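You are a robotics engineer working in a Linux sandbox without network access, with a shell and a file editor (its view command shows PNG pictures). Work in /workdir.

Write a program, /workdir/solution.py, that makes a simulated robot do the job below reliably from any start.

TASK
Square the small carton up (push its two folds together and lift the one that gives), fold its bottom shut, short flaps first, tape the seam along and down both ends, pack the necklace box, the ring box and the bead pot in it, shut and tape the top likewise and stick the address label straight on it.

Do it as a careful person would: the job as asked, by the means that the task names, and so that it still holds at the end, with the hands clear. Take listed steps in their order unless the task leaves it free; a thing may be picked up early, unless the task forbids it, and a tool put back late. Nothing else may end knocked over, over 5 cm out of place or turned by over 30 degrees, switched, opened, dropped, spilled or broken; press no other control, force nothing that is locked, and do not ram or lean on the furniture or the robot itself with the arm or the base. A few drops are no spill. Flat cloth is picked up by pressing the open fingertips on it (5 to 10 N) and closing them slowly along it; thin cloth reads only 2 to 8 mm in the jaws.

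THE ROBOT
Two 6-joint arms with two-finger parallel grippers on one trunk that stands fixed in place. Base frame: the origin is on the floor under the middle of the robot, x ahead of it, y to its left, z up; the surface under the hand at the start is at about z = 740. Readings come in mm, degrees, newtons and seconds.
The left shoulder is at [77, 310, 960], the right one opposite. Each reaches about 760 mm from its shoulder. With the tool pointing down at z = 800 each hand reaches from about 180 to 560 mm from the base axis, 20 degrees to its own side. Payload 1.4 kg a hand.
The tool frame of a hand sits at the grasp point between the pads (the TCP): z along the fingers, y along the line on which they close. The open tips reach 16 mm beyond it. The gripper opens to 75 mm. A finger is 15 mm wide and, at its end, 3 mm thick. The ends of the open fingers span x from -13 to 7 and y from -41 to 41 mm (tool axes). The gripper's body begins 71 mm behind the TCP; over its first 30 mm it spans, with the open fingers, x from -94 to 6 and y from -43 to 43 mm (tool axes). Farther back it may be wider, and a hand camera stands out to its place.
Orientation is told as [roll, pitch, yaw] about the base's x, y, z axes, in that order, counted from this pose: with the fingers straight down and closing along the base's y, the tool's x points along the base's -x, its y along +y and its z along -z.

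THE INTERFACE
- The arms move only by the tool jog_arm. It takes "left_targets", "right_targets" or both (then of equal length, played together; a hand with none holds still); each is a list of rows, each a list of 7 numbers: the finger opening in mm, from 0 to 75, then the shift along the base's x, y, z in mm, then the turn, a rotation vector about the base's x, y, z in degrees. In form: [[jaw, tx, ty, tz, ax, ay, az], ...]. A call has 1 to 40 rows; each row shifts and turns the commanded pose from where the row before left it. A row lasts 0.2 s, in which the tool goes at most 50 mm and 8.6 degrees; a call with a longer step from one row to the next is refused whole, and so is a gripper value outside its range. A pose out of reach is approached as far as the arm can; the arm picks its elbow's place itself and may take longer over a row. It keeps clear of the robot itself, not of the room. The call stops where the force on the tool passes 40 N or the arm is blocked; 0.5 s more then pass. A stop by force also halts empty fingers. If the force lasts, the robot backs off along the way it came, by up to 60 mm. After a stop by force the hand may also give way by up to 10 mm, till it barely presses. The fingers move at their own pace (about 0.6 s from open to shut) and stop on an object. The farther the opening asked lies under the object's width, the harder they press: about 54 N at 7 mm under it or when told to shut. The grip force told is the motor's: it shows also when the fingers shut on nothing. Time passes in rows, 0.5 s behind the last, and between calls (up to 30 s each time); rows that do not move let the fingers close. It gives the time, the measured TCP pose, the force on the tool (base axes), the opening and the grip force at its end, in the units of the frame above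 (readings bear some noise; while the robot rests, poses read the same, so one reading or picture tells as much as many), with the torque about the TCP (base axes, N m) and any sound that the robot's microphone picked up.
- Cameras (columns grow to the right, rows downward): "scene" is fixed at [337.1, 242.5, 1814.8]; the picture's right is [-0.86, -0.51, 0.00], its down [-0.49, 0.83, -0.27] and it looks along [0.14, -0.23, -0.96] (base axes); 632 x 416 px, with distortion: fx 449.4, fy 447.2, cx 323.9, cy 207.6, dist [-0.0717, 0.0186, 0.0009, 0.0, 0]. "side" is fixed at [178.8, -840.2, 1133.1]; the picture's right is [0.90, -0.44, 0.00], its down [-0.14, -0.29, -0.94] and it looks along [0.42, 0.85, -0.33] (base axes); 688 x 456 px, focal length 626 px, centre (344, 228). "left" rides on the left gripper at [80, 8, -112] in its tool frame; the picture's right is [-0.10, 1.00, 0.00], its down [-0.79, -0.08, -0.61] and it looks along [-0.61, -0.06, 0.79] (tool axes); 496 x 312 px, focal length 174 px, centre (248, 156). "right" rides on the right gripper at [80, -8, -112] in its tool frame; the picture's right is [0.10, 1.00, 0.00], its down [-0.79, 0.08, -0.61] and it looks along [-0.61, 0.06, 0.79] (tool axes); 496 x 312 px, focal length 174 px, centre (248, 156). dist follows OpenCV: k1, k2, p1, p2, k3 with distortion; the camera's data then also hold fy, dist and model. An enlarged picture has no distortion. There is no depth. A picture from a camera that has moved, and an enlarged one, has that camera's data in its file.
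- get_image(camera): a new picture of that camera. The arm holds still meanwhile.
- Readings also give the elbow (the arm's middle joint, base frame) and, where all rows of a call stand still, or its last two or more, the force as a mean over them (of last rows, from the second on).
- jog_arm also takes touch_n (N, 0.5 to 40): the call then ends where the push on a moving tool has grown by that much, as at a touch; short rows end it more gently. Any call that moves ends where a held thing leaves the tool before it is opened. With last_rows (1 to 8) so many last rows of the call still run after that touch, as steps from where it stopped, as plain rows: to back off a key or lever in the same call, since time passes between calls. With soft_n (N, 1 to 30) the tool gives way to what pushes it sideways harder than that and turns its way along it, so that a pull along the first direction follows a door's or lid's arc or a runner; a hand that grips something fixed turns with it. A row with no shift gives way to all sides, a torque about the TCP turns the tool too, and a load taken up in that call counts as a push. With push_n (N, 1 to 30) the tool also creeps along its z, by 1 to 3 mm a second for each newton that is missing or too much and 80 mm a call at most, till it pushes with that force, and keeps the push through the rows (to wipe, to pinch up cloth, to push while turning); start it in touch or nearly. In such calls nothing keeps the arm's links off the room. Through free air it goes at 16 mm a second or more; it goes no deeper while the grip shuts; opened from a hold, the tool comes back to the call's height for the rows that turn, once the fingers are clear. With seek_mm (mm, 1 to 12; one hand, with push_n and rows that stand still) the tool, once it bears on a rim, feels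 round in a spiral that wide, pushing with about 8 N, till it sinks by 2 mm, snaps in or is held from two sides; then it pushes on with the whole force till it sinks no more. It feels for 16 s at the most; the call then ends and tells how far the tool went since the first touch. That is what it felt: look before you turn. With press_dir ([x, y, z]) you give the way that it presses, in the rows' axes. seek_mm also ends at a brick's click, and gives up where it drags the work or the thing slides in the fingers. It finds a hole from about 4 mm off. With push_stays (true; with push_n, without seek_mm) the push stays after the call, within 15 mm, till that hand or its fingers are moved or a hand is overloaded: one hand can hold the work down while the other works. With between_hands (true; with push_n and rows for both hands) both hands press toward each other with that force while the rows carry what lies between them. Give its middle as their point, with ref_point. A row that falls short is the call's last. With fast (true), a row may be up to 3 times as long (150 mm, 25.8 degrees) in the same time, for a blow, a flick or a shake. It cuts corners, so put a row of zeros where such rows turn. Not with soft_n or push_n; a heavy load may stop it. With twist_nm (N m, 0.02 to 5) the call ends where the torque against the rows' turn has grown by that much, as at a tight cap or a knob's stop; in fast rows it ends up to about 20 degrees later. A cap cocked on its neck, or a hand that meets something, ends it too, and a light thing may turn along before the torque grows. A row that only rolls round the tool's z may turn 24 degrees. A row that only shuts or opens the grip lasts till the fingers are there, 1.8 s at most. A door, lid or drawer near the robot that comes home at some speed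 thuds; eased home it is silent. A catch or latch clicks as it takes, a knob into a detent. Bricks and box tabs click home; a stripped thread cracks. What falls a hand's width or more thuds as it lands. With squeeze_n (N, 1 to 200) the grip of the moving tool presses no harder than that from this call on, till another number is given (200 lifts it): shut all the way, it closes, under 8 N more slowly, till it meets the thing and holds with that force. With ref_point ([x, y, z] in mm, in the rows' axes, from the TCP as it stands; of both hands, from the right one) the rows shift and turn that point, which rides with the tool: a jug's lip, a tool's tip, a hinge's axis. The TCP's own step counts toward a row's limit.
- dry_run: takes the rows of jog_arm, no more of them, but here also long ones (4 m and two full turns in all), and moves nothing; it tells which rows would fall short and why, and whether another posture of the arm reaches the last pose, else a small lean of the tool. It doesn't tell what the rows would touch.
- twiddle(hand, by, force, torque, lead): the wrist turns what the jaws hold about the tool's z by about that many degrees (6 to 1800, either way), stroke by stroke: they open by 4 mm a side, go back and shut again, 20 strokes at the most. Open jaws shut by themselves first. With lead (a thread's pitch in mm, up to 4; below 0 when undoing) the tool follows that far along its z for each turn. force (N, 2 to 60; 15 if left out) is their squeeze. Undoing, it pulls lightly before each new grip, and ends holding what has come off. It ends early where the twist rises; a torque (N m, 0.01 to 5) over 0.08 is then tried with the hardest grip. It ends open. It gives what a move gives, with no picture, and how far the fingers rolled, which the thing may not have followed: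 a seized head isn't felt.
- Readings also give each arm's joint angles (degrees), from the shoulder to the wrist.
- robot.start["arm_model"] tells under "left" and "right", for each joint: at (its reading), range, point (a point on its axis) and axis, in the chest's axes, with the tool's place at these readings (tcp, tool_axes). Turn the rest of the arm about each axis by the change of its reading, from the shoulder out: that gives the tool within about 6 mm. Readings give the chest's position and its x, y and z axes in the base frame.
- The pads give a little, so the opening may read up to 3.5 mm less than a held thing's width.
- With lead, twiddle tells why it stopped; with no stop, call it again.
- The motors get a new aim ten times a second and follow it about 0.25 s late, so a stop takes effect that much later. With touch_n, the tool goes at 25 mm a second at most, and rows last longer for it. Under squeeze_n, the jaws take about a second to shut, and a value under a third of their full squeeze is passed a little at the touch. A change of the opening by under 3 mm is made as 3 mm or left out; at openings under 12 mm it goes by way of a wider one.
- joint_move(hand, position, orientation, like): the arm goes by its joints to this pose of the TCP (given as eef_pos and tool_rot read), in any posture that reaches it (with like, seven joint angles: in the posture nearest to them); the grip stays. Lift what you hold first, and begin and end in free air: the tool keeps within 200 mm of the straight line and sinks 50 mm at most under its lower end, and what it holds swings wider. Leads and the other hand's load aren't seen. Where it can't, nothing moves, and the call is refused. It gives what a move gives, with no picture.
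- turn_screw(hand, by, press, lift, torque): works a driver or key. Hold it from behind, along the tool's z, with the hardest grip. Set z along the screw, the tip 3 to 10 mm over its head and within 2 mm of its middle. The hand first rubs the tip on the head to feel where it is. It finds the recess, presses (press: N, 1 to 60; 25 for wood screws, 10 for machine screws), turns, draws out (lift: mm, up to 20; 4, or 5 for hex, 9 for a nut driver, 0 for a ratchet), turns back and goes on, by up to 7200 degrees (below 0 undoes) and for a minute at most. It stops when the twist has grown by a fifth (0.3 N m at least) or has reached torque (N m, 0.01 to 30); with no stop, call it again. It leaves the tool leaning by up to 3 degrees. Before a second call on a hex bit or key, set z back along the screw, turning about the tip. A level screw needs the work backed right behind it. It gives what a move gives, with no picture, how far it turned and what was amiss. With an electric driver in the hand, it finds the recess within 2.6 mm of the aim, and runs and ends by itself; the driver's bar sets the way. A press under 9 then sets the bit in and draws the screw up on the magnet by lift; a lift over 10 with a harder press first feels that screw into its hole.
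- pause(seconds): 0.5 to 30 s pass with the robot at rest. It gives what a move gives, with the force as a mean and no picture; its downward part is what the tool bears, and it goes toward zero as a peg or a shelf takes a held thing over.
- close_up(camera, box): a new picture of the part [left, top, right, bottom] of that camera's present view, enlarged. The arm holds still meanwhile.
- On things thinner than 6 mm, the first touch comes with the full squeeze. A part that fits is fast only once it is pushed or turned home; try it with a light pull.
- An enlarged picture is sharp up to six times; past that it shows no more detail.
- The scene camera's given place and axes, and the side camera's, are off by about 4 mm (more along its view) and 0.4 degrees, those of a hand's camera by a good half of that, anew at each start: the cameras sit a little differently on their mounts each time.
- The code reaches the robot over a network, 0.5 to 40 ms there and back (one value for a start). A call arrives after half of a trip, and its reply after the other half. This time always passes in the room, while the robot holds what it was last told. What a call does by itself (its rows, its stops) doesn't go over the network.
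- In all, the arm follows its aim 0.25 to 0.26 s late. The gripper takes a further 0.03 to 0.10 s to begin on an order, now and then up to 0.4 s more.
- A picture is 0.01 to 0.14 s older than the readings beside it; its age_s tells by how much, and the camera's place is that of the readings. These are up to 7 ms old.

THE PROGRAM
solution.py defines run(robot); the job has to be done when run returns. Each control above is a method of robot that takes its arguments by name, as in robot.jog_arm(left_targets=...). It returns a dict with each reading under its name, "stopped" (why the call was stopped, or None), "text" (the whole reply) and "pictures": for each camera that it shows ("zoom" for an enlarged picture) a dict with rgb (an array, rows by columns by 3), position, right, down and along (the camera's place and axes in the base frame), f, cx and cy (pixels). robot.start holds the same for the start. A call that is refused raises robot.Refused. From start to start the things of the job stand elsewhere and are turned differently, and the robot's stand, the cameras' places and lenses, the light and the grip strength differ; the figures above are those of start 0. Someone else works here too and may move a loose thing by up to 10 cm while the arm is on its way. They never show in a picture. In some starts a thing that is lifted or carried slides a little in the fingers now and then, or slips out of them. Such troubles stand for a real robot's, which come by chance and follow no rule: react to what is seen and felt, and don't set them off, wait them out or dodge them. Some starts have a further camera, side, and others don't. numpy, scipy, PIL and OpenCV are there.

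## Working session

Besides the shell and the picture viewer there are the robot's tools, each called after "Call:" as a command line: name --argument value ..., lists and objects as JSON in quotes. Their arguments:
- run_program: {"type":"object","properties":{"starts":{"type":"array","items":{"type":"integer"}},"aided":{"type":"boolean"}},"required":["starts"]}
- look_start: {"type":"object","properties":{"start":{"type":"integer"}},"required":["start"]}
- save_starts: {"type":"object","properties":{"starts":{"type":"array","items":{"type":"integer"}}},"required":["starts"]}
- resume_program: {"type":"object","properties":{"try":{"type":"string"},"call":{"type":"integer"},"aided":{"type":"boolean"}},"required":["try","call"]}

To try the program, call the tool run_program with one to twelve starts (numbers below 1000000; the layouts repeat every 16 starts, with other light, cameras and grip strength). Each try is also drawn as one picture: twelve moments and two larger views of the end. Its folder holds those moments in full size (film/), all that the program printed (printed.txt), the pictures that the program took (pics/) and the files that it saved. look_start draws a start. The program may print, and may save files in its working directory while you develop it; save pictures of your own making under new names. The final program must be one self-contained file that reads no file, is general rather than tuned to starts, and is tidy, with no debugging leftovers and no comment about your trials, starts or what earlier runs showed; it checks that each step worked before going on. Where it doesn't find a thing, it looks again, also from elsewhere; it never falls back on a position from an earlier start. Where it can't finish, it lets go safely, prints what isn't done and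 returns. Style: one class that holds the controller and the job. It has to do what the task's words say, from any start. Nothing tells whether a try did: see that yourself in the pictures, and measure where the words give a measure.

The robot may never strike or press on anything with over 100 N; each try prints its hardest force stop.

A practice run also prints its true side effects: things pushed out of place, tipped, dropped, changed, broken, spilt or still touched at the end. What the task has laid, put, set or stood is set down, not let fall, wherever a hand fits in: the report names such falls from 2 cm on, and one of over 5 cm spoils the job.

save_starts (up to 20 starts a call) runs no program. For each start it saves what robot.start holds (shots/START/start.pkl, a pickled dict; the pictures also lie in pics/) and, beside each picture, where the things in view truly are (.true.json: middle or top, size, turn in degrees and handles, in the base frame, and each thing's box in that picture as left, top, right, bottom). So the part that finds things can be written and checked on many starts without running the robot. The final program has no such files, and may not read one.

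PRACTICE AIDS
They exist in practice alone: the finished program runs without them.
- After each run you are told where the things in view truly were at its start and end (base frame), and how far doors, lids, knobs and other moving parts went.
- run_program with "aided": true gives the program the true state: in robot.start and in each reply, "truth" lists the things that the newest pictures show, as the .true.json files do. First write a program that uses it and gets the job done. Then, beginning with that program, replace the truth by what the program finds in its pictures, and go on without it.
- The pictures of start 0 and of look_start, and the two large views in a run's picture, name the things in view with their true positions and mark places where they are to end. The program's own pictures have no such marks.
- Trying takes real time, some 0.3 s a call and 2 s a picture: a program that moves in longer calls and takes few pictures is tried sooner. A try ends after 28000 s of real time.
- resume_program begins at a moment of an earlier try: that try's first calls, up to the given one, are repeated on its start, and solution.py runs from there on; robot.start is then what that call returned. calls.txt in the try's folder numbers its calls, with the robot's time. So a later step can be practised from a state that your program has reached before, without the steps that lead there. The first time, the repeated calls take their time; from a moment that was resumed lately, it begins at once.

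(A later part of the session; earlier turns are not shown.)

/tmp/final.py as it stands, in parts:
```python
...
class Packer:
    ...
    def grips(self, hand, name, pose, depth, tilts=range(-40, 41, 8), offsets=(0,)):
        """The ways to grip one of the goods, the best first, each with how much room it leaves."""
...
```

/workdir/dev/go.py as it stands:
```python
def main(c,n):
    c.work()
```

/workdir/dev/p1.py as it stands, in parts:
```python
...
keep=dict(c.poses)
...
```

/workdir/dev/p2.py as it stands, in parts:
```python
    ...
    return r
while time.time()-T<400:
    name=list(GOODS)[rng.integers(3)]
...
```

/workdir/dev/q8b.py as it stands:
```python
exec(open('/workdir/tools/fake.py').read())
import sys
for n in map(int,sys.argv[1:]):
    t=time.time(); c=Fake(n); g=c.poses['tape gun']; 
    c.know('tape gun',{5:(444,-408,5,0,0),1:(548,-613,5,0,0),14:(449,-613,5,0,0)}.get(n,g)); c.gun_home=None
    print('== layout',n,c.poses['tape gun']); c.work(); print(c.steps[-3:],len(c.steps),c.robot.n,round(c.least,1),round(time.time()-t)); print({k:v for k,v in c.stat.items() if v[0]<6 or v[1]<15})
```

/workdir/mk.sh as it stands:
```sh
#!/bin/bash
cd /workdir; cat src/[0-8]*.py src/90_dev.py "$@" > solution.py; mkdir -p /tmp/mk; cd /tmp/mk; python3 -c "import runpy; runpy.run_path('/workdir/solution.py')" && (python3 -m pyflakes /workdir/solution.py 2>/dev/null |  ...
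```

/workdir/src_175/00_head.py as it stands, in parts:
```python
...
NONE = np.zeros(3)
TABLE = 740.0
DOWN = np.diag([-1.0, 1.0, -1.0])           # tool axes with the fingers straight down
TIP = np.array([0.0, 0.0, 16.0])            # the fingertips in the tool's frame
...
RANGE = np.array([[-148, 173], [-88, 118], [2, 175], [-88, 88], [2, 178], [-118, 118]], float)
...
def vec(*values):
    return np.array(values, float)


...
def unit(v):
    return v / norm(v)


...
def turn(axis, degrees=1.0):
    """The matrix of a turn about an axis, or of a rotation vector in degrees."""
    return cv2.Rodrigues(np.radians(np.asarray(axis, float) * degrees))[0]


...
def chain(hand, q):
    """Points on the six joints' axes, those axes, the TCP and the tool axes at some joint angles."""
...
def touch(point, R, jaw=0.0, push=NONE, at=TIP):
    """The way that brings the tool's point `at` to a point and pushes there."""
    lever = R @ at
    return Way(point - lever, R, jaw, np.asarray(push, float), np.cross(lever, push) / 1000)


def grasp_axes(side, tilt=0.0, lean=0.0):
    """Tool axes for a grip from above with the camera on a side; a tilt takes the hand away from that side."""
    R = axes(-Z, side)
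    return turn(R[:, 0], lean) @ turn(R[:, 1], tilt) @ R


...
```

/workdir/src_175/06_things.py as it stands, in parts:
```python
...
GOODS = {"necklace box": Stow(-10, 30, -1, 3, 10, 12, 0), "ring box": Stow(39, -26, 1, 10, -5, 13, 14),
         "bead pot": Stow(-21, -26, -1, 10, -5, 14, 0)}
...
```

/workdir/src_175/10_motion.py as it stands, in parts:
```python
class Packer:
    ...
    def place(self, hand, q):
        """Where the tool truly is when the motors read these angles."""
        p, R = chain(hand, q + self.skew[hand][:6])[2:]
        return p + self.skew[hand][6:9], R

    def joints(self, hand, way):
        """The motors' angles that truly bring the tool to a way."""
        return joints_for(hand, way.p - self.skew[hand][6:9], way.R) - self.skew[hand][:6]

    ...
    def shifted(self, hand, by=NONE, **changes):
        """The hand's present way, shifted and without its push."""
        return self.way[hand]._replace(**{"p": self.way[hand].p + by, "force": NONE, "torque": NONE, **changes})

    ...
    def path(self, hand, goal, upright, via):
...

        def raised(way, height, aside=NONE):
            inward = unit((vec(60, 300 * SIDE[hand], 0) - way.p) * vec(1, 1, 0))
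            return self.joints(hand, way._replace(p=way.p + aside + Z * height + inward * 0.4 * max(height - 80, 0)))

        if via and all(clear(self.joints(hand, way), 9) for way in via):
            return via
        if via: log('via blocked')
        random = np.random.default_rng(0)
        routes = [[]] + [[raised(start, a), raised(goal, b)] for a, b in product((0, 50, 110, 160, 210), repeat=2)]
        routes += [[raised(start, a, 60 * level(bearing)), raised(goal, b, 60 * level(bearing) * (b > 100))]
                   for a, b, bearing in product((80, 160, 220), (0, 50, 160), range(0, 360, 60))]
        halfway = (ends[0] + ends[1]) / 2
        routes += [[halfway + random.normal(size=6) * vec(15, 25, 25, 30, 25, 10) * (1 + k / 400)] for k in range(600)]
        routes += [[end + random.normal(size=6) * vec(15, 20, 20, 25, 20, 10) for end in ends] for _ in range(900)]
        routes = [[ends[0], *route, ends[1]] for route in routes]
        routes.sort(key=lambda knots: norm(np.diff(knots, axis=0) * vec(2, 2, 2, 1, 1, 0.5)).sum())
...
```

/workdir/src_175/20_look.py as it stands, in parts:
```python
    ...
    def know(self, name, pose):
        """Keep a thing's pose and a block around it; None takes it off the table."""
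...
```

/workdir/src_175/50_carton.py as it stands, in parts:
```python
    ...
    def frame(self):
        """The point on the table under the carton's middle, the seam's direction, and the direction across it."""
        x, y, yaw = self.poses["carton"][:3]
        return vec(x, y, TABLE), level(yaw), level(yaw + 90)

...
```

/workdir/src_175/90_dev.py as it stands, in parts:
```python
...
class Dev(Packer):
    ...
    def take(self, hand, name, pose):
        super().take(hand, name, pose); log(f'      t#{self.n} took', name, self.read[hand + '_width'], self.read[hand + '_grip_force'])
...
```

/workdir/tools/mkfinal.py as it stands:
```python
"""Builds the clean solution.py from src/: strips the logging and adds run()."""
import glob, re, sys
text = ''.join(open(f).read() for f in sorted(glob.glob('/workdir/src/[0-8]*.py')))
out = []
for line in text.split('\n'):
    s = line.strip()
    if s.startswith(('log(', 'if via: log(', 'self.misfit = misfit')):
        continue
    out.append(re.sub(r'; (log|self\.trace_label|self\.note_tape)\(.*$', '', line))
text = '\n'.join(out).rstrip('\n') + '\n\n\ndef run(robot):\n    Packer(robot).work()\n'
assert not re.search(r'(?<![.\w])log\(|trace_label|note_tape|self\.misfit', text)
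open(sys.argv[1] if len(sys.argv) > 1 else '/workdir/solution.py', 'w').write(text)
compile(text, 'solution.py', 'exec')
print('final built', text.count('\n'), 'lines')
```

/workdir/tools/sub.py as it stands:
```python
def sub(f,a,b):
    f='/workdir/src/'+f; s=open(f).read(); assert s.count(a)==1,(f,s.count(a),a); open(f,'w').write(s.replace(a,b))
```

```bash
cd /workdir; cat > dev/p3.py <<'E'
exec(open('/workdir/dev/p1.py').read().split("def trial")[0])
def prep(name,pose,carton,k=0):
    for n,p in keep.items(): c.know(n,p)
    c.know('ring box',None)
    c.know('carton',(*carton,*keep['carton'][3:]))
    stow=GOODS[name]; c.know(name,pose); c.held['right']=np.zeros((0,3))
    room,way=c.grips('right',name,pose,stow.depth,(stow.tilt,),(stow.offset,))[k]
    c.way['left']=touch(vec(230,540,990),turn(Z,50)@turn(Y,-20)@DOWN,75)
    p,R=chain('right',c.joints('right',way))[2:]
    c.read['right_eef_pos']=p; c.read['right_tool_rot']=Rotation.from_matrix(R@DOWN).as_euler('xyz',degrees=True); c.read['right_width']=49
    c.way['right']=way._replace(jaw=0); c.take('right',name,pose); c.way['right']=c.shifted('right',Z*12)
    height=(way.p+way.R@TIP)[2]-TABLE
    middle,seam,across=c.frame(); along=stow.along-stow.side*stow.offset
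    return touch(middle+seam*along+across*8+Z*(8+height+192),grasp_axes(stow.side*seam,stow.tilt,stow.side*16),0)
if __name__=='__main__':
  for a in [('ring box',vec(382.3,49.9,-137.2,0),vec(482.9,-190,-57.9)),('bead pot',vec(424.1,30.3,141.8,0),vec(483.8,-191.4,-56.4)),('necklace box',vec(414.3,17.5,-61,0),vec(481.3,-180.1,-56))]:
    goal=prep(*a); s=c.way['right']; print(a[0],[n for n in c.things for b in c.things[n]], s.p, goal.p)
    def raised(way,height,aside=NONE):
        inward=unit((vec(60,-300,0)-way.p)*vec(1,1,0)); return c.joints('right',way._replace(p=way.p+aside+Z*height+inward*0.4*max(height-80,0)))
    knots=[c.joints('right',s),raised(s,210),raised(goal,0)]
    for u,v in zip(knots,knots[1:]):
        for q in np.linspace(u,v,9):
            r=c.room('right',q,49); p,R=c.place('right',q); print('  ',q.round(),p.round(),r.argmin(),r.min().round(),round(np.degrees(np.arccos((R@s.R.T)[2,2]))))
E
timeout 500 python3 dev/p3.py | tail -n +6
```

```text
ring box ['feeder', 'bead pot', 'tape gun', 'tape gun', 'tape gun', 'label', 'carton'] [393.7  37.6 790.8] [ 497.8 -206.9  978.1]
   [37. 57. 67. 58. 80. 84.] [394.  38. 791.] 0 -10.0 0
   [37. 54. 65. 62. 80. 84.] [394.  36. 817.] 9 -3.0 0
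   [36. 52. 63. 66. 80. 83.] [393.  34. 844.] 9 -2.0 0
   [36. 50. 61. 71. 80. 83.] [390.  31. 871.] 9 -4.0 0
   [36. 47. 59. 75. 80. 83.] [387.  27. 898.] 9 3.0 0
   [36. 45. 57. 79. 80. 83.] [381.  22. 924.] 15 17.0 0
   [36. 43. 55. 83. 80. 83.] [375.  16. 950.] 15 5.0 0
   [36. 40. 53. 88. 80. 83.] [367.   9. 976.] 15 -8.0 0
   [36. 38. 51. 92. 80. 83.] [ 357.    1. 1001.] 15 -21.0 0
   [36. 38. 51. 92. 80. 83.] [ 357.    1. 1001.] 15 -21.0 0
   [34. 36. 55. 88. 82. 60.] [363. -26. 994.] 15 -8.0 6
   [32. 34. 60. 83. 84. 37.] [372. -57. 987.] 15 6.0 11
   [30. 31. 64. 79. 86. 13.] [388. -89. 979.] 9 4.0 16
   [ 28.  29.  68.  74.  88. -10.] [ 407. -120.  974.] 9 -12.0 18
   [ 26.  27.  73.  70.  90. -33.] [ 430. -149.  971.] 9 -17.0 20
   [ 24.  25.  77.  65.  92. -56.] [ 454. -173.  971.] 9 -17.0 19
   [ 22.  23.  81.  61.  94. -79.] [ 478. -193.  974.] 9 -11.0 18
   [  20.   20.   86.   57.   96. -102.] [ 498. -207.  978.] 9 -1.0 16
bead pot ['feeder', 'tape gun', 'tape gun', 'tape gun', 'label', 'carton'] [421.9  32.  808.8] [ 476.8 -174.2  996.1]
   [ 51.  57.  62.  61. 100. -91.] [422.  32. 809.] 0 -10.0 0
   [ 51.  55.  59.  66. 100. -91.] [421.  33. 835.] 0 17.0 0
   [ 51.  53.  56.  70. 100. -91.] [419.  32. 862.] 14 36.0 0
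   [ 51.  52.  53.  75. 100. -90.] [416.  30. 889.] 14 30.0 0
   [ 51.  50.  50.  80. 100. -90.] [412.  26. 916.] 14 15.0 0
   [ 52.  48.  47.  85. 100. -90.] [406.  21. 942.] 14 1.0 0
   [ 52.  46.  44.  89. 100. -90.] [400.  14. 968.] 14 -13.0 0
   [ 52.  45.  41.  94. 100. -90.] [392.   6. 994.] 14 -27.0 0
   [ 52.  43.  38.  99. 100. -90.] [ 384.   -3. 1019.] 14 -41.0 0
   [ 52.  43.  38.  99. 100. -90.] [ 384.   -3. 1019.] 14 -41.0 0
   [ 46.  42.  41.  96.  97. -71.] [ 396.  -37. 1011.] 14 -32.0 5
   [ 40.  40.  45.  93.  93. -52.] [ 403.  -67. 1004.] 14 -23.0 10
   [ 35.  39.  48.  90.  90. -33.] [407. -90. 997.] 14 -14.0 13
   [ 29.  38.  51.  87.  87. -14.] [ 413. -107.  992.] 8 -6.0 15
   [23. 36. 54. 84. 84.  5.] [ 422. -122.  990.] 8 -10.0 17
   [17. 35. 57. 81. 80. 24.] [ 436. -135.  990.] 8 -11.0 17
   [11. 34. 60. 78. 77. 43.] [ 454. -152.  992.] 8 -7.0 17
   [ 6. 32. 63. 75. 74. 62.] [ 477. -174.  996.] 8 -0.0 16
necklace box ['feeder', 'bead pot', 'tape gun', 'tape gun', 'tape gun', 'label', 'carton'] [413.9  18.2 782. ] [ 479.2 -170.5  969.4]
   [ 48.  60.  60.  61.  93. -71.] [414.  18. 782.] 9 -11.0 0
   [ 48.  58.  58.  65.  93. -71.] [413.  18. 809.] 9 -11.0 0
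   [ 48.  56.  56.  69.  93. -71.] [411.  17. 836.] 4 -0.0 0
   [ 48.  54.  53.  74.  93. -71.] [408.  15. 862.] 9 5.0 0
   [ 48.  52.  51.  78.  93. -71.] [403.  11. 889.] 9 4.0 0
   [ 48.  49.  49.  82.  93. -71.] [398.   6. 915.] 9 3.0 0
   [ 49.  47.  47.  86.  93. -70.] [391.  -0. 941.] 15 -4.0 0
   [ 49.  45.  45.  91.  93. -70.] [384.  -8. 967.] 15 -17.0 0
   [ 49.  43.  43.  95.  93. -70.] [375. -17. 992.] 15 -30.0 0
   [ 49.  43.  43.  95.  93. -70.] [375. -17. 992.] 15 -30.0 0
   [ 44.  41.  47.  91.  91. -53.] [386. -43. 987.] 15 -18.0 3
   [ 39.  39.  51.  87.  90. -36.] [394. -65. 982.] 15 -7.0 5
   [ 34.  38.  55.  84.  88. -20.] [402. -84. 977.] 9 2.0 8
   [29. 36. 58. 80. 87. -3.] [ 412. -100.  973.] 9 -4.0 10
   [23. 34. 62. 76. 85. 14.] [ 424. -114.  970.] 9 -9.0 12
   [18. 32. 66. 72. 84. 31.] [ 440. -130.  968.] 9 -10.0 13
   [13. 30. 70. 68. 82. 48.] [ 459. -148.  968.] 9 -7.0 15
   [ 8. 29. 73. 65. 80. 65.] [ 479. -170.  969.] 9 -1.0 16
```

```bash
cd /workdir; python3 - <<'E'
exec(open('/workdir/tools/sub.py').read())
sub('10_motion.py','''            return self.joints(hand, way._replace(p=way.p + aside + Z * height + inward * 0.4 * max(height - 80, 0)))
''','''            q = self.joints(hand, way._replace(p=way.p + aside + Z * height + inward * 0.4 * max(height - 80, 0)))
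            q[3] = min(q[3], RANGE[3, 1] - 4) if height else q[3]       # high up, the wrist can't keep the tool as steep
            return q
''')
sub('10_motion.py','np.random.default_rng(0)','np.random.default_rng(self.retry)')
E
sed -i 's/while time.time()-T<400:/for _ in range(1100):/' dev/p2.py
(timeout 570 python3 dev/p2.py 1 | tail -n +6 > /tmp/p2a.txt &  timeout 570 python3 dev/p2.py 2 | tail -n +6 > /tmp/p2b.txt; wait); cut -c1-160 /tmp/p2a.txt /tmp/p2b.txt | tail -60
```

```text
('bead pot', 0, np.False_, False) 29
('bead pot', 0, np.True_, False) 31
('necklace box', 0, np.False_, False) 42
('necklace box', 0, np.True_, False) 16
('ring box', 0, np.False_, False) 23
('ring box', 0, np.True_, False) 13
('bead pot', 0, np.False_, False) 29
('bead pot', 0, np.True_, False) 48
('necklace box', 0, np.False_, False) 47
('necklace box', 0, np.True_, False) 14
('ring box', 0, np.False_, False) 33
('ring box', 0, np.True_, False) 15
```

```bash
cd /workdir; sed -i 's/for _ in range(1100):/while time.time()-T<480:/' dev/p2.py
(timeout 570 python3 dev/p2.py 1 | tail -n +6 > /tmp/p2a.txt &  timeout 570 python3 dev/p2.py 2 | tail -n +6 > /tmp/p2b.txt; wait); cut -c1-160 /tmp/p2a.txt /tmp/p2b.txt | tail -60
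```

```text
('bead pot', 0, np.False_, False) 153
('bead pot', 0, np.True_, False) 174
('necklace box', 0, np.False_, False) 191
('necklace box', 0, np.True_, False) 65
('ring box', 0, np.False_, False) 115
('ring box', 0, np.True_, False) 65
('bead pot', 0, np.False_, False) 132
('bead pot', 0, np.True_, False) 191
('necklace box', 0, np.False_, False) 165
('necklace box', 0, np.True_, False) 81
('ring box', 0, np.False_, False) 117
('ring box', 0, np.True_, False) 43
```

```bash
cd /workdir; ./mk.sh dev/go.py && (timeout 560 python3 dev/q8b.py 0 3 5 9 > /tmp/qa.txt 2>&1 & timeout 560 python3 dev/q8b.py 7 11 13 15 > /tmp/qb.txt 2>&1; wait); grep -v '^{' /tmp/qa.txt /tmp/qb.txt | cut -c1-200; python3 tools/mkfinal.py; awk 'length>130' solution.py; cp solution.py final_181.py; diff final_180.py solution.py
```

```text
built
/tmp/qa.txt:== layout 0 [ 520. -520.    5.    0.    0.]
/tmp/qa.txt:The carton is packed, taped and labelled.
/tmp/qa.txt:['tape the top', 'stick the label on', 'put the tape gun back'] 24 449 4.5 58
/tmp/qa.txt:== layout 3 [ 520. -520.    5.    0.    0.]
/tmp/qa.txt:The carton is packed, taped and labelled.
/tmp/qa.txt:['tape the top', 'stick the label on', 'put the tape gun back'] 24 441 3.9 41
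/tmp/qa.txt:== layout 5 [ 444. -408.    5.    0.    0.]
/tmp/qa.txt:The carton is packed, taped and labelled.
/tmp/qa.txt:['tape the top', 'stick the label on', 'put the tape gun back'] 24 414 4.0 50
/tmp/qa.txt:== layout 9 [ 448. -613.    5.    0.    0.]
/tmp/qa.txt:The carton is packed, taped and labelled.
/tmp/qa.txt:['slide the carton to where it can tape the top', 'tape the top', 'stick the label on'] 23 448 4.0 57
/tmp/qb.txt:== layout 7 [ 520. -520.    5.    0.    0.]
/tmp/qb.txt:The carton is packed, taped and labelled.
/tmp/qb.txt:['tape the top', 'stick the label on', 'put the tape gun back'] 24 434 4.0 56
/tmp/qb.txt:== layout 11 [ 499. -563.    5.    0.    0.]
/tmp/qb.txt:The carton is packed, taped and labelled.
/tmp/qb.txt:['tape the top', 'stick the label on', 'put the tape gun back'] 24 449 4.0 58
/tmp/qb.txt:== layout 13 [ 520. -520.    5.    0.    0.]
/tmp/qb.txt:The carton is packed, taped and labelled.
/tmp/qb.txt:['tape the top', 'stick the label on', 'put the tape gun back'] 24 468 4.0 62
/tmp/qb.txt:== layout 15 [ 499. -463.    5.    0.    0.]
/tmp/qb.txt:The carton is packed, taped and labelled.
/tmp/qb.txt:['tape the top', 'stick the label on', 'put the tape gun back'] 24 448 4.0 46
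final built 2240 lines
718c718,720
<             return self.joints(hand, way._replace(p=way.p + aside + Z * height + inward * 0.4 * max(height - 80, 0)))
---
>             q = self.joints(hand, way._replace(p=way.p + aside + Z * height + inward * 0.4 * max(height - 80, 0)))
>             q[3] = min(q[3], RANGE[3, 1] - 4) if height else q[3]       # high up, the wrist can't keep the tool as steep
>             return q
722c724
<         random = np.random.default_rng(0)
---
>         random = np.random.default_rng(self.retry)
```

Call:
run_program --starts '[186,187,188,189,190,191,192,193,194,195,196,197]'

```text
start 186: the program ran to its end; ended at 1426 s after 712 calls; force stops 0; side effects: none; picture: runs/181_start186/film.png
truly, at the start (base frame, mm): small carton middle [475.0, -180.0, 742.0], turned -90.0 degrees; necklace box middle [601.0, -38.0, 753.0], turned 9.0 degrees; small carton inside top [430.0, -180.0, 813.0], turned -90.0 degrees; ring box middle [441.0, 187.0, 758.0], turned -140.0 degrees; bead pot middle [342.0, 143.0, 767.0], turned -43.0 degrees; address label middle [588.0, 80.0, 815.0], turned -90.0 degrees; small carton left bottom flap middle [393.0, -150.0, 748.0], turned to 0.0 degrees (shut 90.0, open 0.0); small carton front bottom flap middle [389.0, -180.0, 742.0], turned to 0.0 degrees (shut 90.0, open 0.0); small carton back bottom flap middle [389.0, -320.0, 751.0], turned to 0.0 degrees (shut 90.0, open 0.0); small carton left wall middle [475.0, -150.0, 748.0], turned to 2.0 degrees (shut 90.0, open 0.0); small carton right bottom flap middle [392.0, -350.0, 744.0], turned to -0.0 degrees (shut 90.0, open 0.0); small carton back wall middle [475.0, -320.0, 751.0], turned to 178.0 degrees (shut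 90.0, open 0.0); small carton right wall middle [475.0, -350.0, 744.0], turned to 2.0 degrees (shut 90.0, open 0.0); small carton left top flap middle [557.0, -150.0, 748.0], turned to 0.0 degrees (shut 90.0, open 0.0); small carton front top flap middle [561.0, -180.0, 742.0], turned to 0.0 degrees (shut 90.0, open 0.0); small carton back top flap middle [561.0, -320.0, 751.0], turned to 0.0 degrees (shut 90.0, open 0.0)
truly, at the end (base frame, mm): small carton middle [480.0, -55.0, 792.0], turned -37.0 degrees; necklace box middle [454.0, -82.0, 760.0], turned -34.0 degrees; small carton inside top [437.0, -112.0, 748.0], turned -37.0 degrees; ring box middle [458.0, -154.0, 765.0], turned 142.0 degrees; bead pot middle [413.0, -126.0, 773.0], turned 106.0 degrees; address label middle [455.0, -85.0, 845.0], turned -128.0 degrees; red tape gun middle [507.0, -574.0, 769.0], turned 6.0 degrees
truly, parts that move: small carton left bottom flap turns from 90 (shut) to 0 (open) degrees: 0 at the start, 0 to 135.7 on the way, 89.7 at the end; small carton front bottom flap turns from 90 (shut) to 0 (open) degrees: 0 at the start, -1.1 to 90.3 on the way, 90 at the end; small carton back bottom flap turns from 90 (shut) to 0 (open) degrees: 0 at the start, -22.2 to 90.3 on the way, 90 at the end; small carton left wall turns from 90 (shut) to 0 (open) degrees: 2 at the start, 2 to 135 on the way, 89.6 at the end; small carton right bottom flap turns from 90 (shut) to 0 (open) degrees: -0 at the start, -0 to 126 on the way, 89.7 at the end; small carton back wall turns from 90 (shut) to 0 (open) degrees: 178 at the start, 45 to 178 on the way, 90.4 at the end; small carton right wall turns from 90 (shut) to 0 (open) degrees: 2 at the start, 2 to 135 on the way, 89.6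 at the end; small carton left top flap turns from 90 (shut) to 0 (open) degrees: 0 at the start, -1.5 to 132.8 on the way, 90 at the end
trouble: the flap is jammed or has slipped out
trouble: the carton has been moved
trouble: the carton has been moved
The carton is packed, taped and labelled.

start 187: the program ran to its end; ended at 1364 s after 701 calls; force stops 0; side effects: none; picture: runs/181_start187/film.png
truly, at the start (base frame, mm): necklace box middle [412.0, 84.0, 753.0], turned 177.0 degrees; small carton inside top [379.0, -292.0, 813.0], turned -63.0 degrees; ring box middle [364.0, -50.0, 758.0], turned 149.0 degrees; bead pot middle [404.0, 209.0, 767.0], turned 14.0 degrees; address label middle [556.0, 36.0, 815.0], turned -127.0 degrees; small carton left bottom flap middle [332.0, -282.0, 748.0], turned to 0.0 degrees (shut 90.0, open 0.0); small carton left wall middle [405.0, -245.0, 748.0], turned to 2.0 degrees (shut 90.0, open 0.0); small carton front bottom flap middle [342.0, -310.0, 742.0], turned to 0.0 degrees (shut 90.0, open 0.0); small carton left top flap middle [479.0, -208.0, 748.0], turned to 0.0 degrees (shut 90.0, open 0.0); small carton front top flap middle [496.0, -233.0, 742.0], turned to 0.0 degrees (shut 90.0, open 0.0); small carton back bottom flap middle [405.0, -435.0, 751.0], turned to 0.0 degrees (shut 90.0, open 0.0); small carton back wall middle [482.0, -396.0, 751.0], turned to 178.0 degrees (shut 90.0, open 0.0); small carton right bottom flap middle [422.0, -460.0, 744.0], turned to -0.0 degrees (shut 90.0, open 0.0); small carton back top flap middle [559.0, -358.0, 751.0], turned to 0.0 degrees (shut 90.0, open 0.0); label feeder middle [587.0, 13.0, 777.0], turned -127.0 degrees
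truly, at the end (base frame, mm): small carton middle [479.0, -50.0, 792.0], turned -38.0 degrees; necklace box middle [455.0, -76.0, 760.0], turned 146.0 degrees; small carton inside top [435.0, -107.0, 748.0], turned -38.0 degrees; ring box middle [458.0, -150.0, 765.0], turned 143.0 degrees; bead pot middle [414.0, -120.0, 773.0], turned 20.0 degrees; address label middle [454.0, -75.0, 845.0], turned -127.0 degrees; red tape gun middle [506.0, -572.0, 769.0], turned 5.0 degrees
truly, parts that move: small carton left bottom flap turns from 90 (shut) to 0 (open) degrees: 0 at the start, 0 to 135.2 on the way, 89.7 at the end; small carton left wall turns from 90 (shut) to 0 (open) degrees: 2 at the start, 2 to 135 on the way, 89.6 at the end; small carton front bottom flap turns from 90 (shut) to 0 (open) degrees: 0 at the start, 0 to 90.3 on the way, 90 at the end; small carton left top flap turns from 90 (shut) to 0 (open) degrees: 0 at the start, -1.5 to 132.4 on the way, 90 at the end; small carton front top flap turns from 90 (shut) to 0 (open) degrees: 0 at the start, -16.6 to 90.3 on the way, 90.3 at the end; small carton back bottom flap turns from 90 (shut) to 0 (open) degrees: 0 at the start, -28.6 to 90.3 on the way, 90 at the end; small carton back wall turns from 90 (shut) to 0 (open) degrees: 178 at the start, 45 to 178 on the way, 90.4 at the end; small carton right bottom flap turns from 90 (shut) to 0 (open) degrees: -0 at the start, -0 to 124.4 on the way, 89.7 at the end
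The carton is packed, taped and labelled.

start 188: the program ran to its end; ended at 1413 s after 737 calls; force stops 0; side effects: none; picture: runs/181_start188/film.png
truly, at the start (base frame, mm): small carton middle [436.0, -63.0, 742.0], turned -106.0 degrees; necklace box middle [336.0, 152.0, 753.0], turned 171.0 degrees; small carton inside top [393.0, -50.0, 813.0], turned -106.0 degrees; ring box middle [367.0, 334.0, 758.0], turned 117.0 degrees; bead pot middle [475.0, 218.0, 767.0], turned -163.0 degrees; address label middle [570.0, 131.0, 815.0], turned -81.0 degrees; small carton front bottom flap middle [353.0, -38.0, 742.0], turned to 0.0 degrees (shut 90.0, open 0.0); small carton left bottom flap middle [365.0, -11.0, 748.0], turned to 0.0 degrees (shut 90.0, open 0.0); small carton back bottom flap middle [313.0, -173.0, 751.0], turned to 0.0 degrees (shut 90.0, open 0.0); small carton right bottom flap middle [309.0, -203.0, 744.0], turned to -0.0 degrees (shut 90.0, open 0.0); small carton left wall middle [444.0, -34.0, 748.0], turned to 2.0 degrees (shut 90.0, open 0.0); small carton back wall middle [396.0, -197.0, 751.0], turned to 178.0 degrees (shut 90.0, open 0.0); small carton right wall middle [388.0, -226.0, 744.0], turned to 2.0 degrees (shut 90.0, open 0.0); small carton left top flap middle [523.0, -57.0, 748.0], turned to 0.0 degrees (shut 90.0, open 0.0); small carton front top flap middle [519.0, -87.0, 742.0], turned to 0.0 degrees (shut 90.0, open 0.0); small carton back top flap middle [479.0, -221.0, 751.0], turned to 0.0 degrees (shut 90.0, open 0.0)
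truly, at the end (base frame, mm): small carton middle [479.0, -51.0, 792.0], turned -35.0 degrees; necklace box middle [454.0, -78.0, 760.0], turned -34.0 degrees; small carton inside top [438.0, -109.0, 748.0], turned -35.0 degrees; ring box middle [458.0, -151.0, 765.0], turned 56.0 degrees; bead pot middle [410.0, -125.0, 773.0], turned -144.0 degrees; address label middle [460.0, -85.0, 845.0], turned -127.0 degrees; red tape gun middle [441.0, -472.0, 769.0], turned 5.0 degrees
truly, parts that move: small carton front bottom flap turns from 90 (shut) to 0 (open) degrees: 0 at the start, -1 to 90.3 on the way, 90 at the end; small carton left bottom flap turns from 90 (shut) to 0 (open) degrees: 0 at the start, 0 to 134.4 on the way, 89.7 at the end; small carton back bottom flap turns from 90 (shut) to 0 (open) degrees: 0 at the start, -24.9 to 90.3 on the way, 90 at the end; small carton right bottom flap turns from 90 (shut) to 0 (open) degrees: -0 at the start, -0 to 125.6 on the way, 89.7 at the end; small carton left wall turns from 90 (shut) to 0 (open) degrees: 2 at the start, 2 to 135 on the way, 89.2 at the end; small carton back wall turns from 90 (shut) to 0 (open) degrees: 178 at the start, 45 to 178 on the way, 90.8 at the end; small carton right wall turns from 90 (shut) to 0 (open) degrees: 2 at the start, 2 to 135 on the way, 89.2 at the end; small carton left top flap turns from 90 (shut) to 0 (open) degrees: 0 at the start, -1.7 to 132.1 on the way, 90 at the end
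trouble: an arm was stopped (stopped in row 28 (right hand): the held thing left the tool; the commanded pose is now the measured one)
trouble: an arm was stopped (stopped in row 7 (right hand): the held thing left the tool; the commanded pose is now the measured one)
trouble: an arm was stopped (stopped in row 4 (left hand): the held thing left the tool; the commanded pose is now the measured one)
The carton is packed, taped and labelled.

start 189: the program ran to its end; ended at 1365 s after 709 calls; force stops 0; side effects: none; picture: runs/181_start189/film.png
truly, at the start (base frame, mm): small carton middle [435.0, -177.0, 742.0], turned -27.0 degrees; necklace box middle [490.0, 86.0, 753.0], turned 107.0 degrees; small carton inside top [415.0, -216.0, 813.0], turned -27.0 degrees; ring box middle [362.0, 19.0, 758.0], turned -77.0 degrees; bead pot middle [619.0, -24.0, 767.0], turned -32.0 degrees; address label middle [622.0, 99.0, 815.0], turned -78.0 degrees; small carton left bottom flap middle [371.0, -236.0, 748.0], turned to 0.0 degrees (shut 90.0, open 0.0); small carton front bottom flap middle [396.0, -254.0, 742.0], turned to 0.0 degrees (shut 90.0, open 0.0); small carton left wall middle [408.0, -163.0, 748.0], turned to 2.0 degrees (shut 90.0, open 0.0); small carton left top flap middle [446.0, -90.0, 748.0], turned to 0.0 degrees (shut 90.0, open 0.0); small carton front top flap middle [475.0, -100.0, 742.0], turned to 0.0 degrees (shut 90.0, open 0.0); small carton back bottom flap middle [520.0, -318.0, 751.0], turned to 0.0 degrees (shut 90.0, open 0.0); small carton back wall middle [559.0, -241.0, 751.0], turned to 178.0 degrees (shut 90.0, open 0.0); small carton right bottom flap middle [548.0, -328.0, 744.0], turned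 to -0.0 degrees (shut 90.0, open 0.0); small carton back top flap middle [599.0, -164.0, 751.0], turned to 0.0 degrees (shut 90.0, open 0.0); red tape gun middle [498.0, -563.0, 769.0], turned 5.0 degrees
truly, at the end (base frame, mm): small carton middle [481.0, -54.0, 792.0], turned -38.0 degrees; necklace box middle [455.0, -80.0, 760.0], turned 145.0 degrees; small carton inside top [437.0, -111.0, 748.0], turned -38.0 degrees; ring box middle [458.0, -153.0, 765.0], turned -126.0 degrees; bead pot middle [410.0, -123.0, 773.0], turned 157.0 degrees; address label middle [459.0, -83.0, 845.0], turned -129.0 degrees; red tape gun middle [508.0, -568.0, 769.0], turned 6.0 degrees
truly, parts that move: small carton left bottom flap turns from 90 (shut) to 0 (open) degrees: 0 at the start, 0 to 136.1 on the way, 89.7 at the end; small carton front bottom flap turns from 90 (shut) to 0 (open) degrees: 0 at the start, -0.3 to 90.3 on the way, 90 at the end; small carton left wall turns from 90 (shut) to 0 (open) degrees: 2 at the start, 2 to 135 on the way, 89.7 at the end; small carton left top flap turns from 90 (shut) to 0 (open) degrees: 0 at the start, -1.5 to 132.8 on the way, 89.9 at the end; small carton front top flap turns from 90 (shut) to 0 (open) degrees: 0 at the start, -19.8 to 90.3 on the way, 90.3 at the end; small carton back bottom flap turns from 90 (shut) to 0 (open) degrees: 0 at the start, -21.5 to 90.2 on the way, 90 at the end; small carton back wall turns from 90 (shut) to 0 (open) degrees: 178 at the start, 45 to 178 on the way, 90.3 at the end; small carton right bottom flap turns from 90 (shut) to 0 (open) degrees: -0 at the start, -0 to 123 on the way, 89.7 at the end
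The carton is packed, taped and labelled.

start 190: the program ran to its end; ended at 1509 s after 777 calls; force stops 1, the hardest at 40 N; side effects: none; picture: runs/181_start190/film.png
truly, at the start (base frame, mm): small carton middle [424.0, -192.0, 742.0], turned -79.0 degrees; necklace box middle [420.0, 10.0, 753.0], turned -94.0 degrees; small carton inside top [380.0, -200.0, 813.0], turned -79.0 degrees; ring box middle [277.0, -38.0, 758.0], turned -146.0 degrees; bead pot middle [398.0, 134.0, 767.0], turned 72.0 degrees; address label middle [538.0, 30.0, 815.0], turned -90.0 degrees; small carton left bottom flap middle [337.0, -178.0, 748.0], turned to 0.0 degrees (shut 90.0, open 0.0); small carton front bottom flap middle [339.0, -208.0, 742.0], turned to 0.0 degrees (shut 90.0, open 0.0); small carton back bottom flap middle [365.0, -345.0, 751.0], turned to 0.0 degrees (shut 90.0, open 0.0); small carton left wall middle [418.0, -162.0, 748.0], turned to 2.0 degrees (shut 90.0, open 0.0); small carton right bottom flap middle [375.0, -374.0, 744.0], turned to -0.0 degrees (shut 90.0, open 0.0); small carton back wall middle [450.0, -329.0, 751.0], turned to 178.0 degrees (shut 90.0, open 0.0); small carton right wall middle [456.0, -359.0, 744.0], turned to 2.0 degrees (shut 90.0, open 0.0); small carton left top flap middle [499.0, -147.0, 748.0], turned to 0.0 degrees (shut 90.0, open 0.0); small carton front top flap middle [509.0, -176.0, 742.0], turned to 0.0 degrees (shut 90.0, open 0.0); small carton back top flap middle [535.0, -313.0, 751.0], turned to 0.0 degrees (shut 90.0, open 0.0)
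truly, at the end (base frame, mm): small carton middle [490.0, -52.0, 792.0], turned -36.0 degrees; necklace box middle [465.0, -79.0, 760.0], turned -32.0 degrees; small carton inside top [448.0, -110.0, 748.0], turned -36.0 degrees; ring box middle [469.0, -150.0, 765.0], turned 54.0 degrees; bead pot middle [425.0, -124.0, 773.0], turned -115.0 degrees; address label middle [466.0, -81.0, 845.0], turned -126.0 degrees; red tape gun middle [448.0, -610.0, 769.0], turned 5.0 degrees
truly, parts that move: small carton left bottom flap turns from 90 (shut) to 0 (open) degrees: 0 at the start, 0 to 138.4 on the way, 89.7 at the end; small carton front bottom flap turns from 90 (shut) to 0 (open) degrees: 0 at the start, -1.4 to 90.3 on the way, 90 at the end; small carton back bottom flap turns from 90 (shut) to 0 (open) degrees: 0 at the start, -33.3 to 90.3 on the way, 90 at the end; small carton left wall turns from 90 (shut) to 0 (open) degrees: 2 at the start, 2 to 135 on the way, 89.7 at the end; small carton right bottom flap turns from 90 (shut) to 0 (open) degrees: -0 at the start, -0 to 127.2 on the way, 89.7 at the end; small carton back wall turns from 90 (shut) to 0 (open) degrees: 178 at the start, 45 to 178 on the way, 90.3 at the end; small carton right wall turns from 90 (shut) to 0 (open) degrees: 2 at the start, 2 to 135 on the way, 89.7 at the end; small carton left top flap turns from 90 (shut) to 0 (open) degrees: 0 at the start, -0.8 to 133 on the way, 89.9 at the end
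trouble: an arm was stopped (stopped in row 13 (right hand): the force on the tool passed its limit at 40 N (the readings are from after the stop); the commanded pose is now the measured one)
trouble: the flap isn't felt under the finger
trouble: an arm was stopped (stopped in row 32 (right hand): the held thing left the tool; the commanded pose is now the measured one)
The carton is packed, taped and labelled.

start 191: the program ran to its end; ended at 1251 s after 658 calls; force stops 0; side effects: none; picture: runs/181_start191/film.png
truly, at the start (base frame, mm): small carton middle [413.0, -93.0, 742.0], turned -92.0 degrees; necklace box middle [471.0, 102.0, 753.0], turned -90.0 degrees; small carton inside top [369.0, -91.0, 813.0], turned -92.0 degrees; ring box middle [585.0, 39.0, 758.0], turned 108.0 degrees; bead pot middle [316.0, 65.0, 767.0], turned 53.0 degrees; address label middle [586.0, 186.0, 815.0], turned -79.0 degrees; small carton back bottom flap middle [322.0, -229.0, 751.0], turned to 0.0 degrees (shut 90.0, open 0.0); small carton back wall middle [409.0, -232.0, 751.0], turned to 178.0 degrees (shut 90.0, open 0.0); small carton right bottom flap middle [325.0, -260.0, 744.0], turned to -0.0 degrees (shut 90.0, open 0.0); small carton right wall middle [408.0, -263.0, 744.0], turned to 2.0 degrees (shut 90.0, open 0.0); small carton front bottom flap middle [327.0, -90.0, 742.0], turned to 0.0 degrees (shut 90.0, open 0.0); small carton left bottom flap middle [332.0, -60.0, 748.0], turned to 0.0 degrees (shut 90.0, open 0.0); small carton left wall middle [414.0, -62.0, 748.0], turned to 2.0 degrees (shut 90.0, open 0.0); small carton back top flap middle [495.0, -235.0, 751.0], turned to 0.0 degrees (shut 90.0, open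 0.0); small carton right top flap middle [490.0, -265.0, 744.0], turned to -0.0 degrees (shut 90.0, open 0.0); small carton front top flap middle [500.0, -96.0, 742.0], turned to 0.0 degrees (shut 90.0, open 0.0)
truly, at the end (base frame, mm): small carton middle [491.0, -58.0, 792.0], turned -38.0 degrees; necklace box middle [464.0, -84.0, 760.0], turned -34.0 degrees; small carton inside top [447.0, -115.0, 748.0], turned -38.0 degrees; ring box middle [464.0, -157.0, 765.0], turned 52.0 degrees; bead pot middle [422.0, -129.0, 773.0], turned 69.0 degrees; address label middle [468.0, -87.0, 845.0], turned -129.0 degrees; red tape gun middle [488.0, -465.0, 769.0], turned 5.0 degrees
truly, parts that move: small carton back bottom flap turns from 90 (shut) to 0 (open) degrees: 0 at the start, -21.1 to 90.3 on the way, 90 at the end; small carton back wall turns from 90 (shut) to 0 (open) degrees: 178 at the start, 45 to 178 on the way, 90.8 at the end; small carton right bottom flap turns from 90 (shut) to 0 (open) degrees: -0 at the start, -0 to 136.1 on the way, 89.7 at the end; small carton right wall turns from 90 (shut) to 0 (open) degrees: 2 at the start, 2 to 135 on the way, 89.2 at the end; small carton front bottom flap turns from 90 (shut) to 0 (open) degrees: 0 at the start, -1 to 90.3 on the way, 90 at the end; small carton left bottom flap turns from 90 (shut) to 0 (open) degrees: 0 at the start, 0 to 137.6 on the way, 89.7 at the end; small carton left wall turns from 90 (shut) to 0 (open) degrees: 2 at the start, 2 to 135 on the way, 89.2 at the end; small carton back top flap turns from 90 (shut) to 0 (open) degrees: 0 at the start, 0 to 90.3 on the way, 90.2 at the end
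The carton is packed, taped and labelled.

start 192: the program ran to its end; ended at 1396 s after 695 calls; force stops 0; side effects: none; picture: runs/181_start192/film.png
truly, at the start (base frame, mm): small carton middle [552.0, -164.0, 742.0], turned -96.0 degrees; necklace box middle [378.0, 56.0, 753.0], turned 81.0 degrees; small carton inside top [508.0, -159.0, 813.0], turned -96.0 degrees; ring box middle [292.0, 49.0, 758.0], turned 53.0 degrees; bead pot middle [315.0, 266.0, 767.0], turned 86.0 degrees; address label middle [554.0, 98.0, 815.0], turned -69.0 degrees; small carton front bottom flap middle [466.0, -155.0, 742.0], turned to 0.0 degrees (shut 90.0, open 0.0); small carton left bottom flap middle [473.0, -125.0, 748.0], turned to 0.0 degrees (shut 90.0, open 0.0); small carton back bottom flap middle [451.0, -294.0, 751.0], turned to 0.0 degrees (shut 90.0, open 0.0); small carton right bottom flap middle [452.0, -324.0, 744.0], turned to -0.0 degrees (shut 90.0, open 0.0); small carton left wall middle [555.0, -134.0, 748.0], turned to 2.0 degrees (shut 90.0, open 0.0); small carton back wall middle [537.0, -303.0, 751.0], turned to 178.0 degrees (shut 90.0, open 0.0); label feeder middle [589.0, 111.0, 777.0], turned -69.0 degrees; small carton left top flap middle [637.0, -143.0, 748.0], turned to 0.0 degrees (shut 90.0, open 0.0); small carton front top flap middle [638.0, -174.0, 742.0], turned to 0.0 degrees (shut 90.0, open 0.0); small carton back top flap middle [623.0, -313.0, 751.0], turned to 0.0 degrees (shut 90.0, open 0.0)
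truly, at the end (base frame, mm): small carton middle [492.0, -52.0, 792.0], turned -37.0 degrees; necklace box middle [466.0, -77.0, 760.0], turned 143.0 degrees; small carton inside top [449.0, -109.0, 748.0], turned -37.0 degrees; ring box middle [468.0, -148.0, 765.0], turned -128.0 degrees; bead pot middle [422.0, -122.0, 773.0], turned 106.0 degrees; address label middle [466.0, -81.0, 845.0], turned -129.0 degrees; red tape gun middle [452.0, -519.0, 769.0], turned 5.0 degrees
truly, parts that move: small carton front bottom flap turns from 90 (shut) to 0 (open) degrees: 0 at the start, -1.4 to 90.3 on the way, 90 at the end; small carton left bottom flap turns from 90 (shut) to 0 (open) degrees: 0 at the start, 0 to 135.2 on the way, 89.7 at the end; small carton back bottom flap turns from 90 (shut) to 0 (open) degrees: 0 at the start, -20.4 to 90.3 on the way, 90 at the end; small carton right bottom flap turns from 90 (shut) to 0 (open) degrees: -0 at the start, -0 to 126.5 on the way, 89.7 at the end; small carton left wall turns from 90 (shut) to 0 (open) degrees: 2 at the start, 2 to 135 on the way, 89.5 at the end; small carton back wall turns from 90 (shut) to 0 (open) degrees: 178 at the start, 45 to 178 on the way, 90.5 at the end; small carton left top flap turns from 90 (shut) to 0 (open) degrees: 0 at the start, -1.5 to 133.7 on the way, 90 at the end; small carton front top flap turns from 90 (shut) to 0 (open) degrees: 0 at the start, -18.7 to 90.3 on the way, 90.3 at the end
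trouble: an arm was stopped (stopped in row 7 (left hand): the held thing left the tool; the commanded pose is now the measured one)
The carton is packed, taped and labelled.

start 193: the program ran to its end; ended at 1343 s after 706 calls; force stops 0; side effects: none; picture: runs/181_start193/film.png
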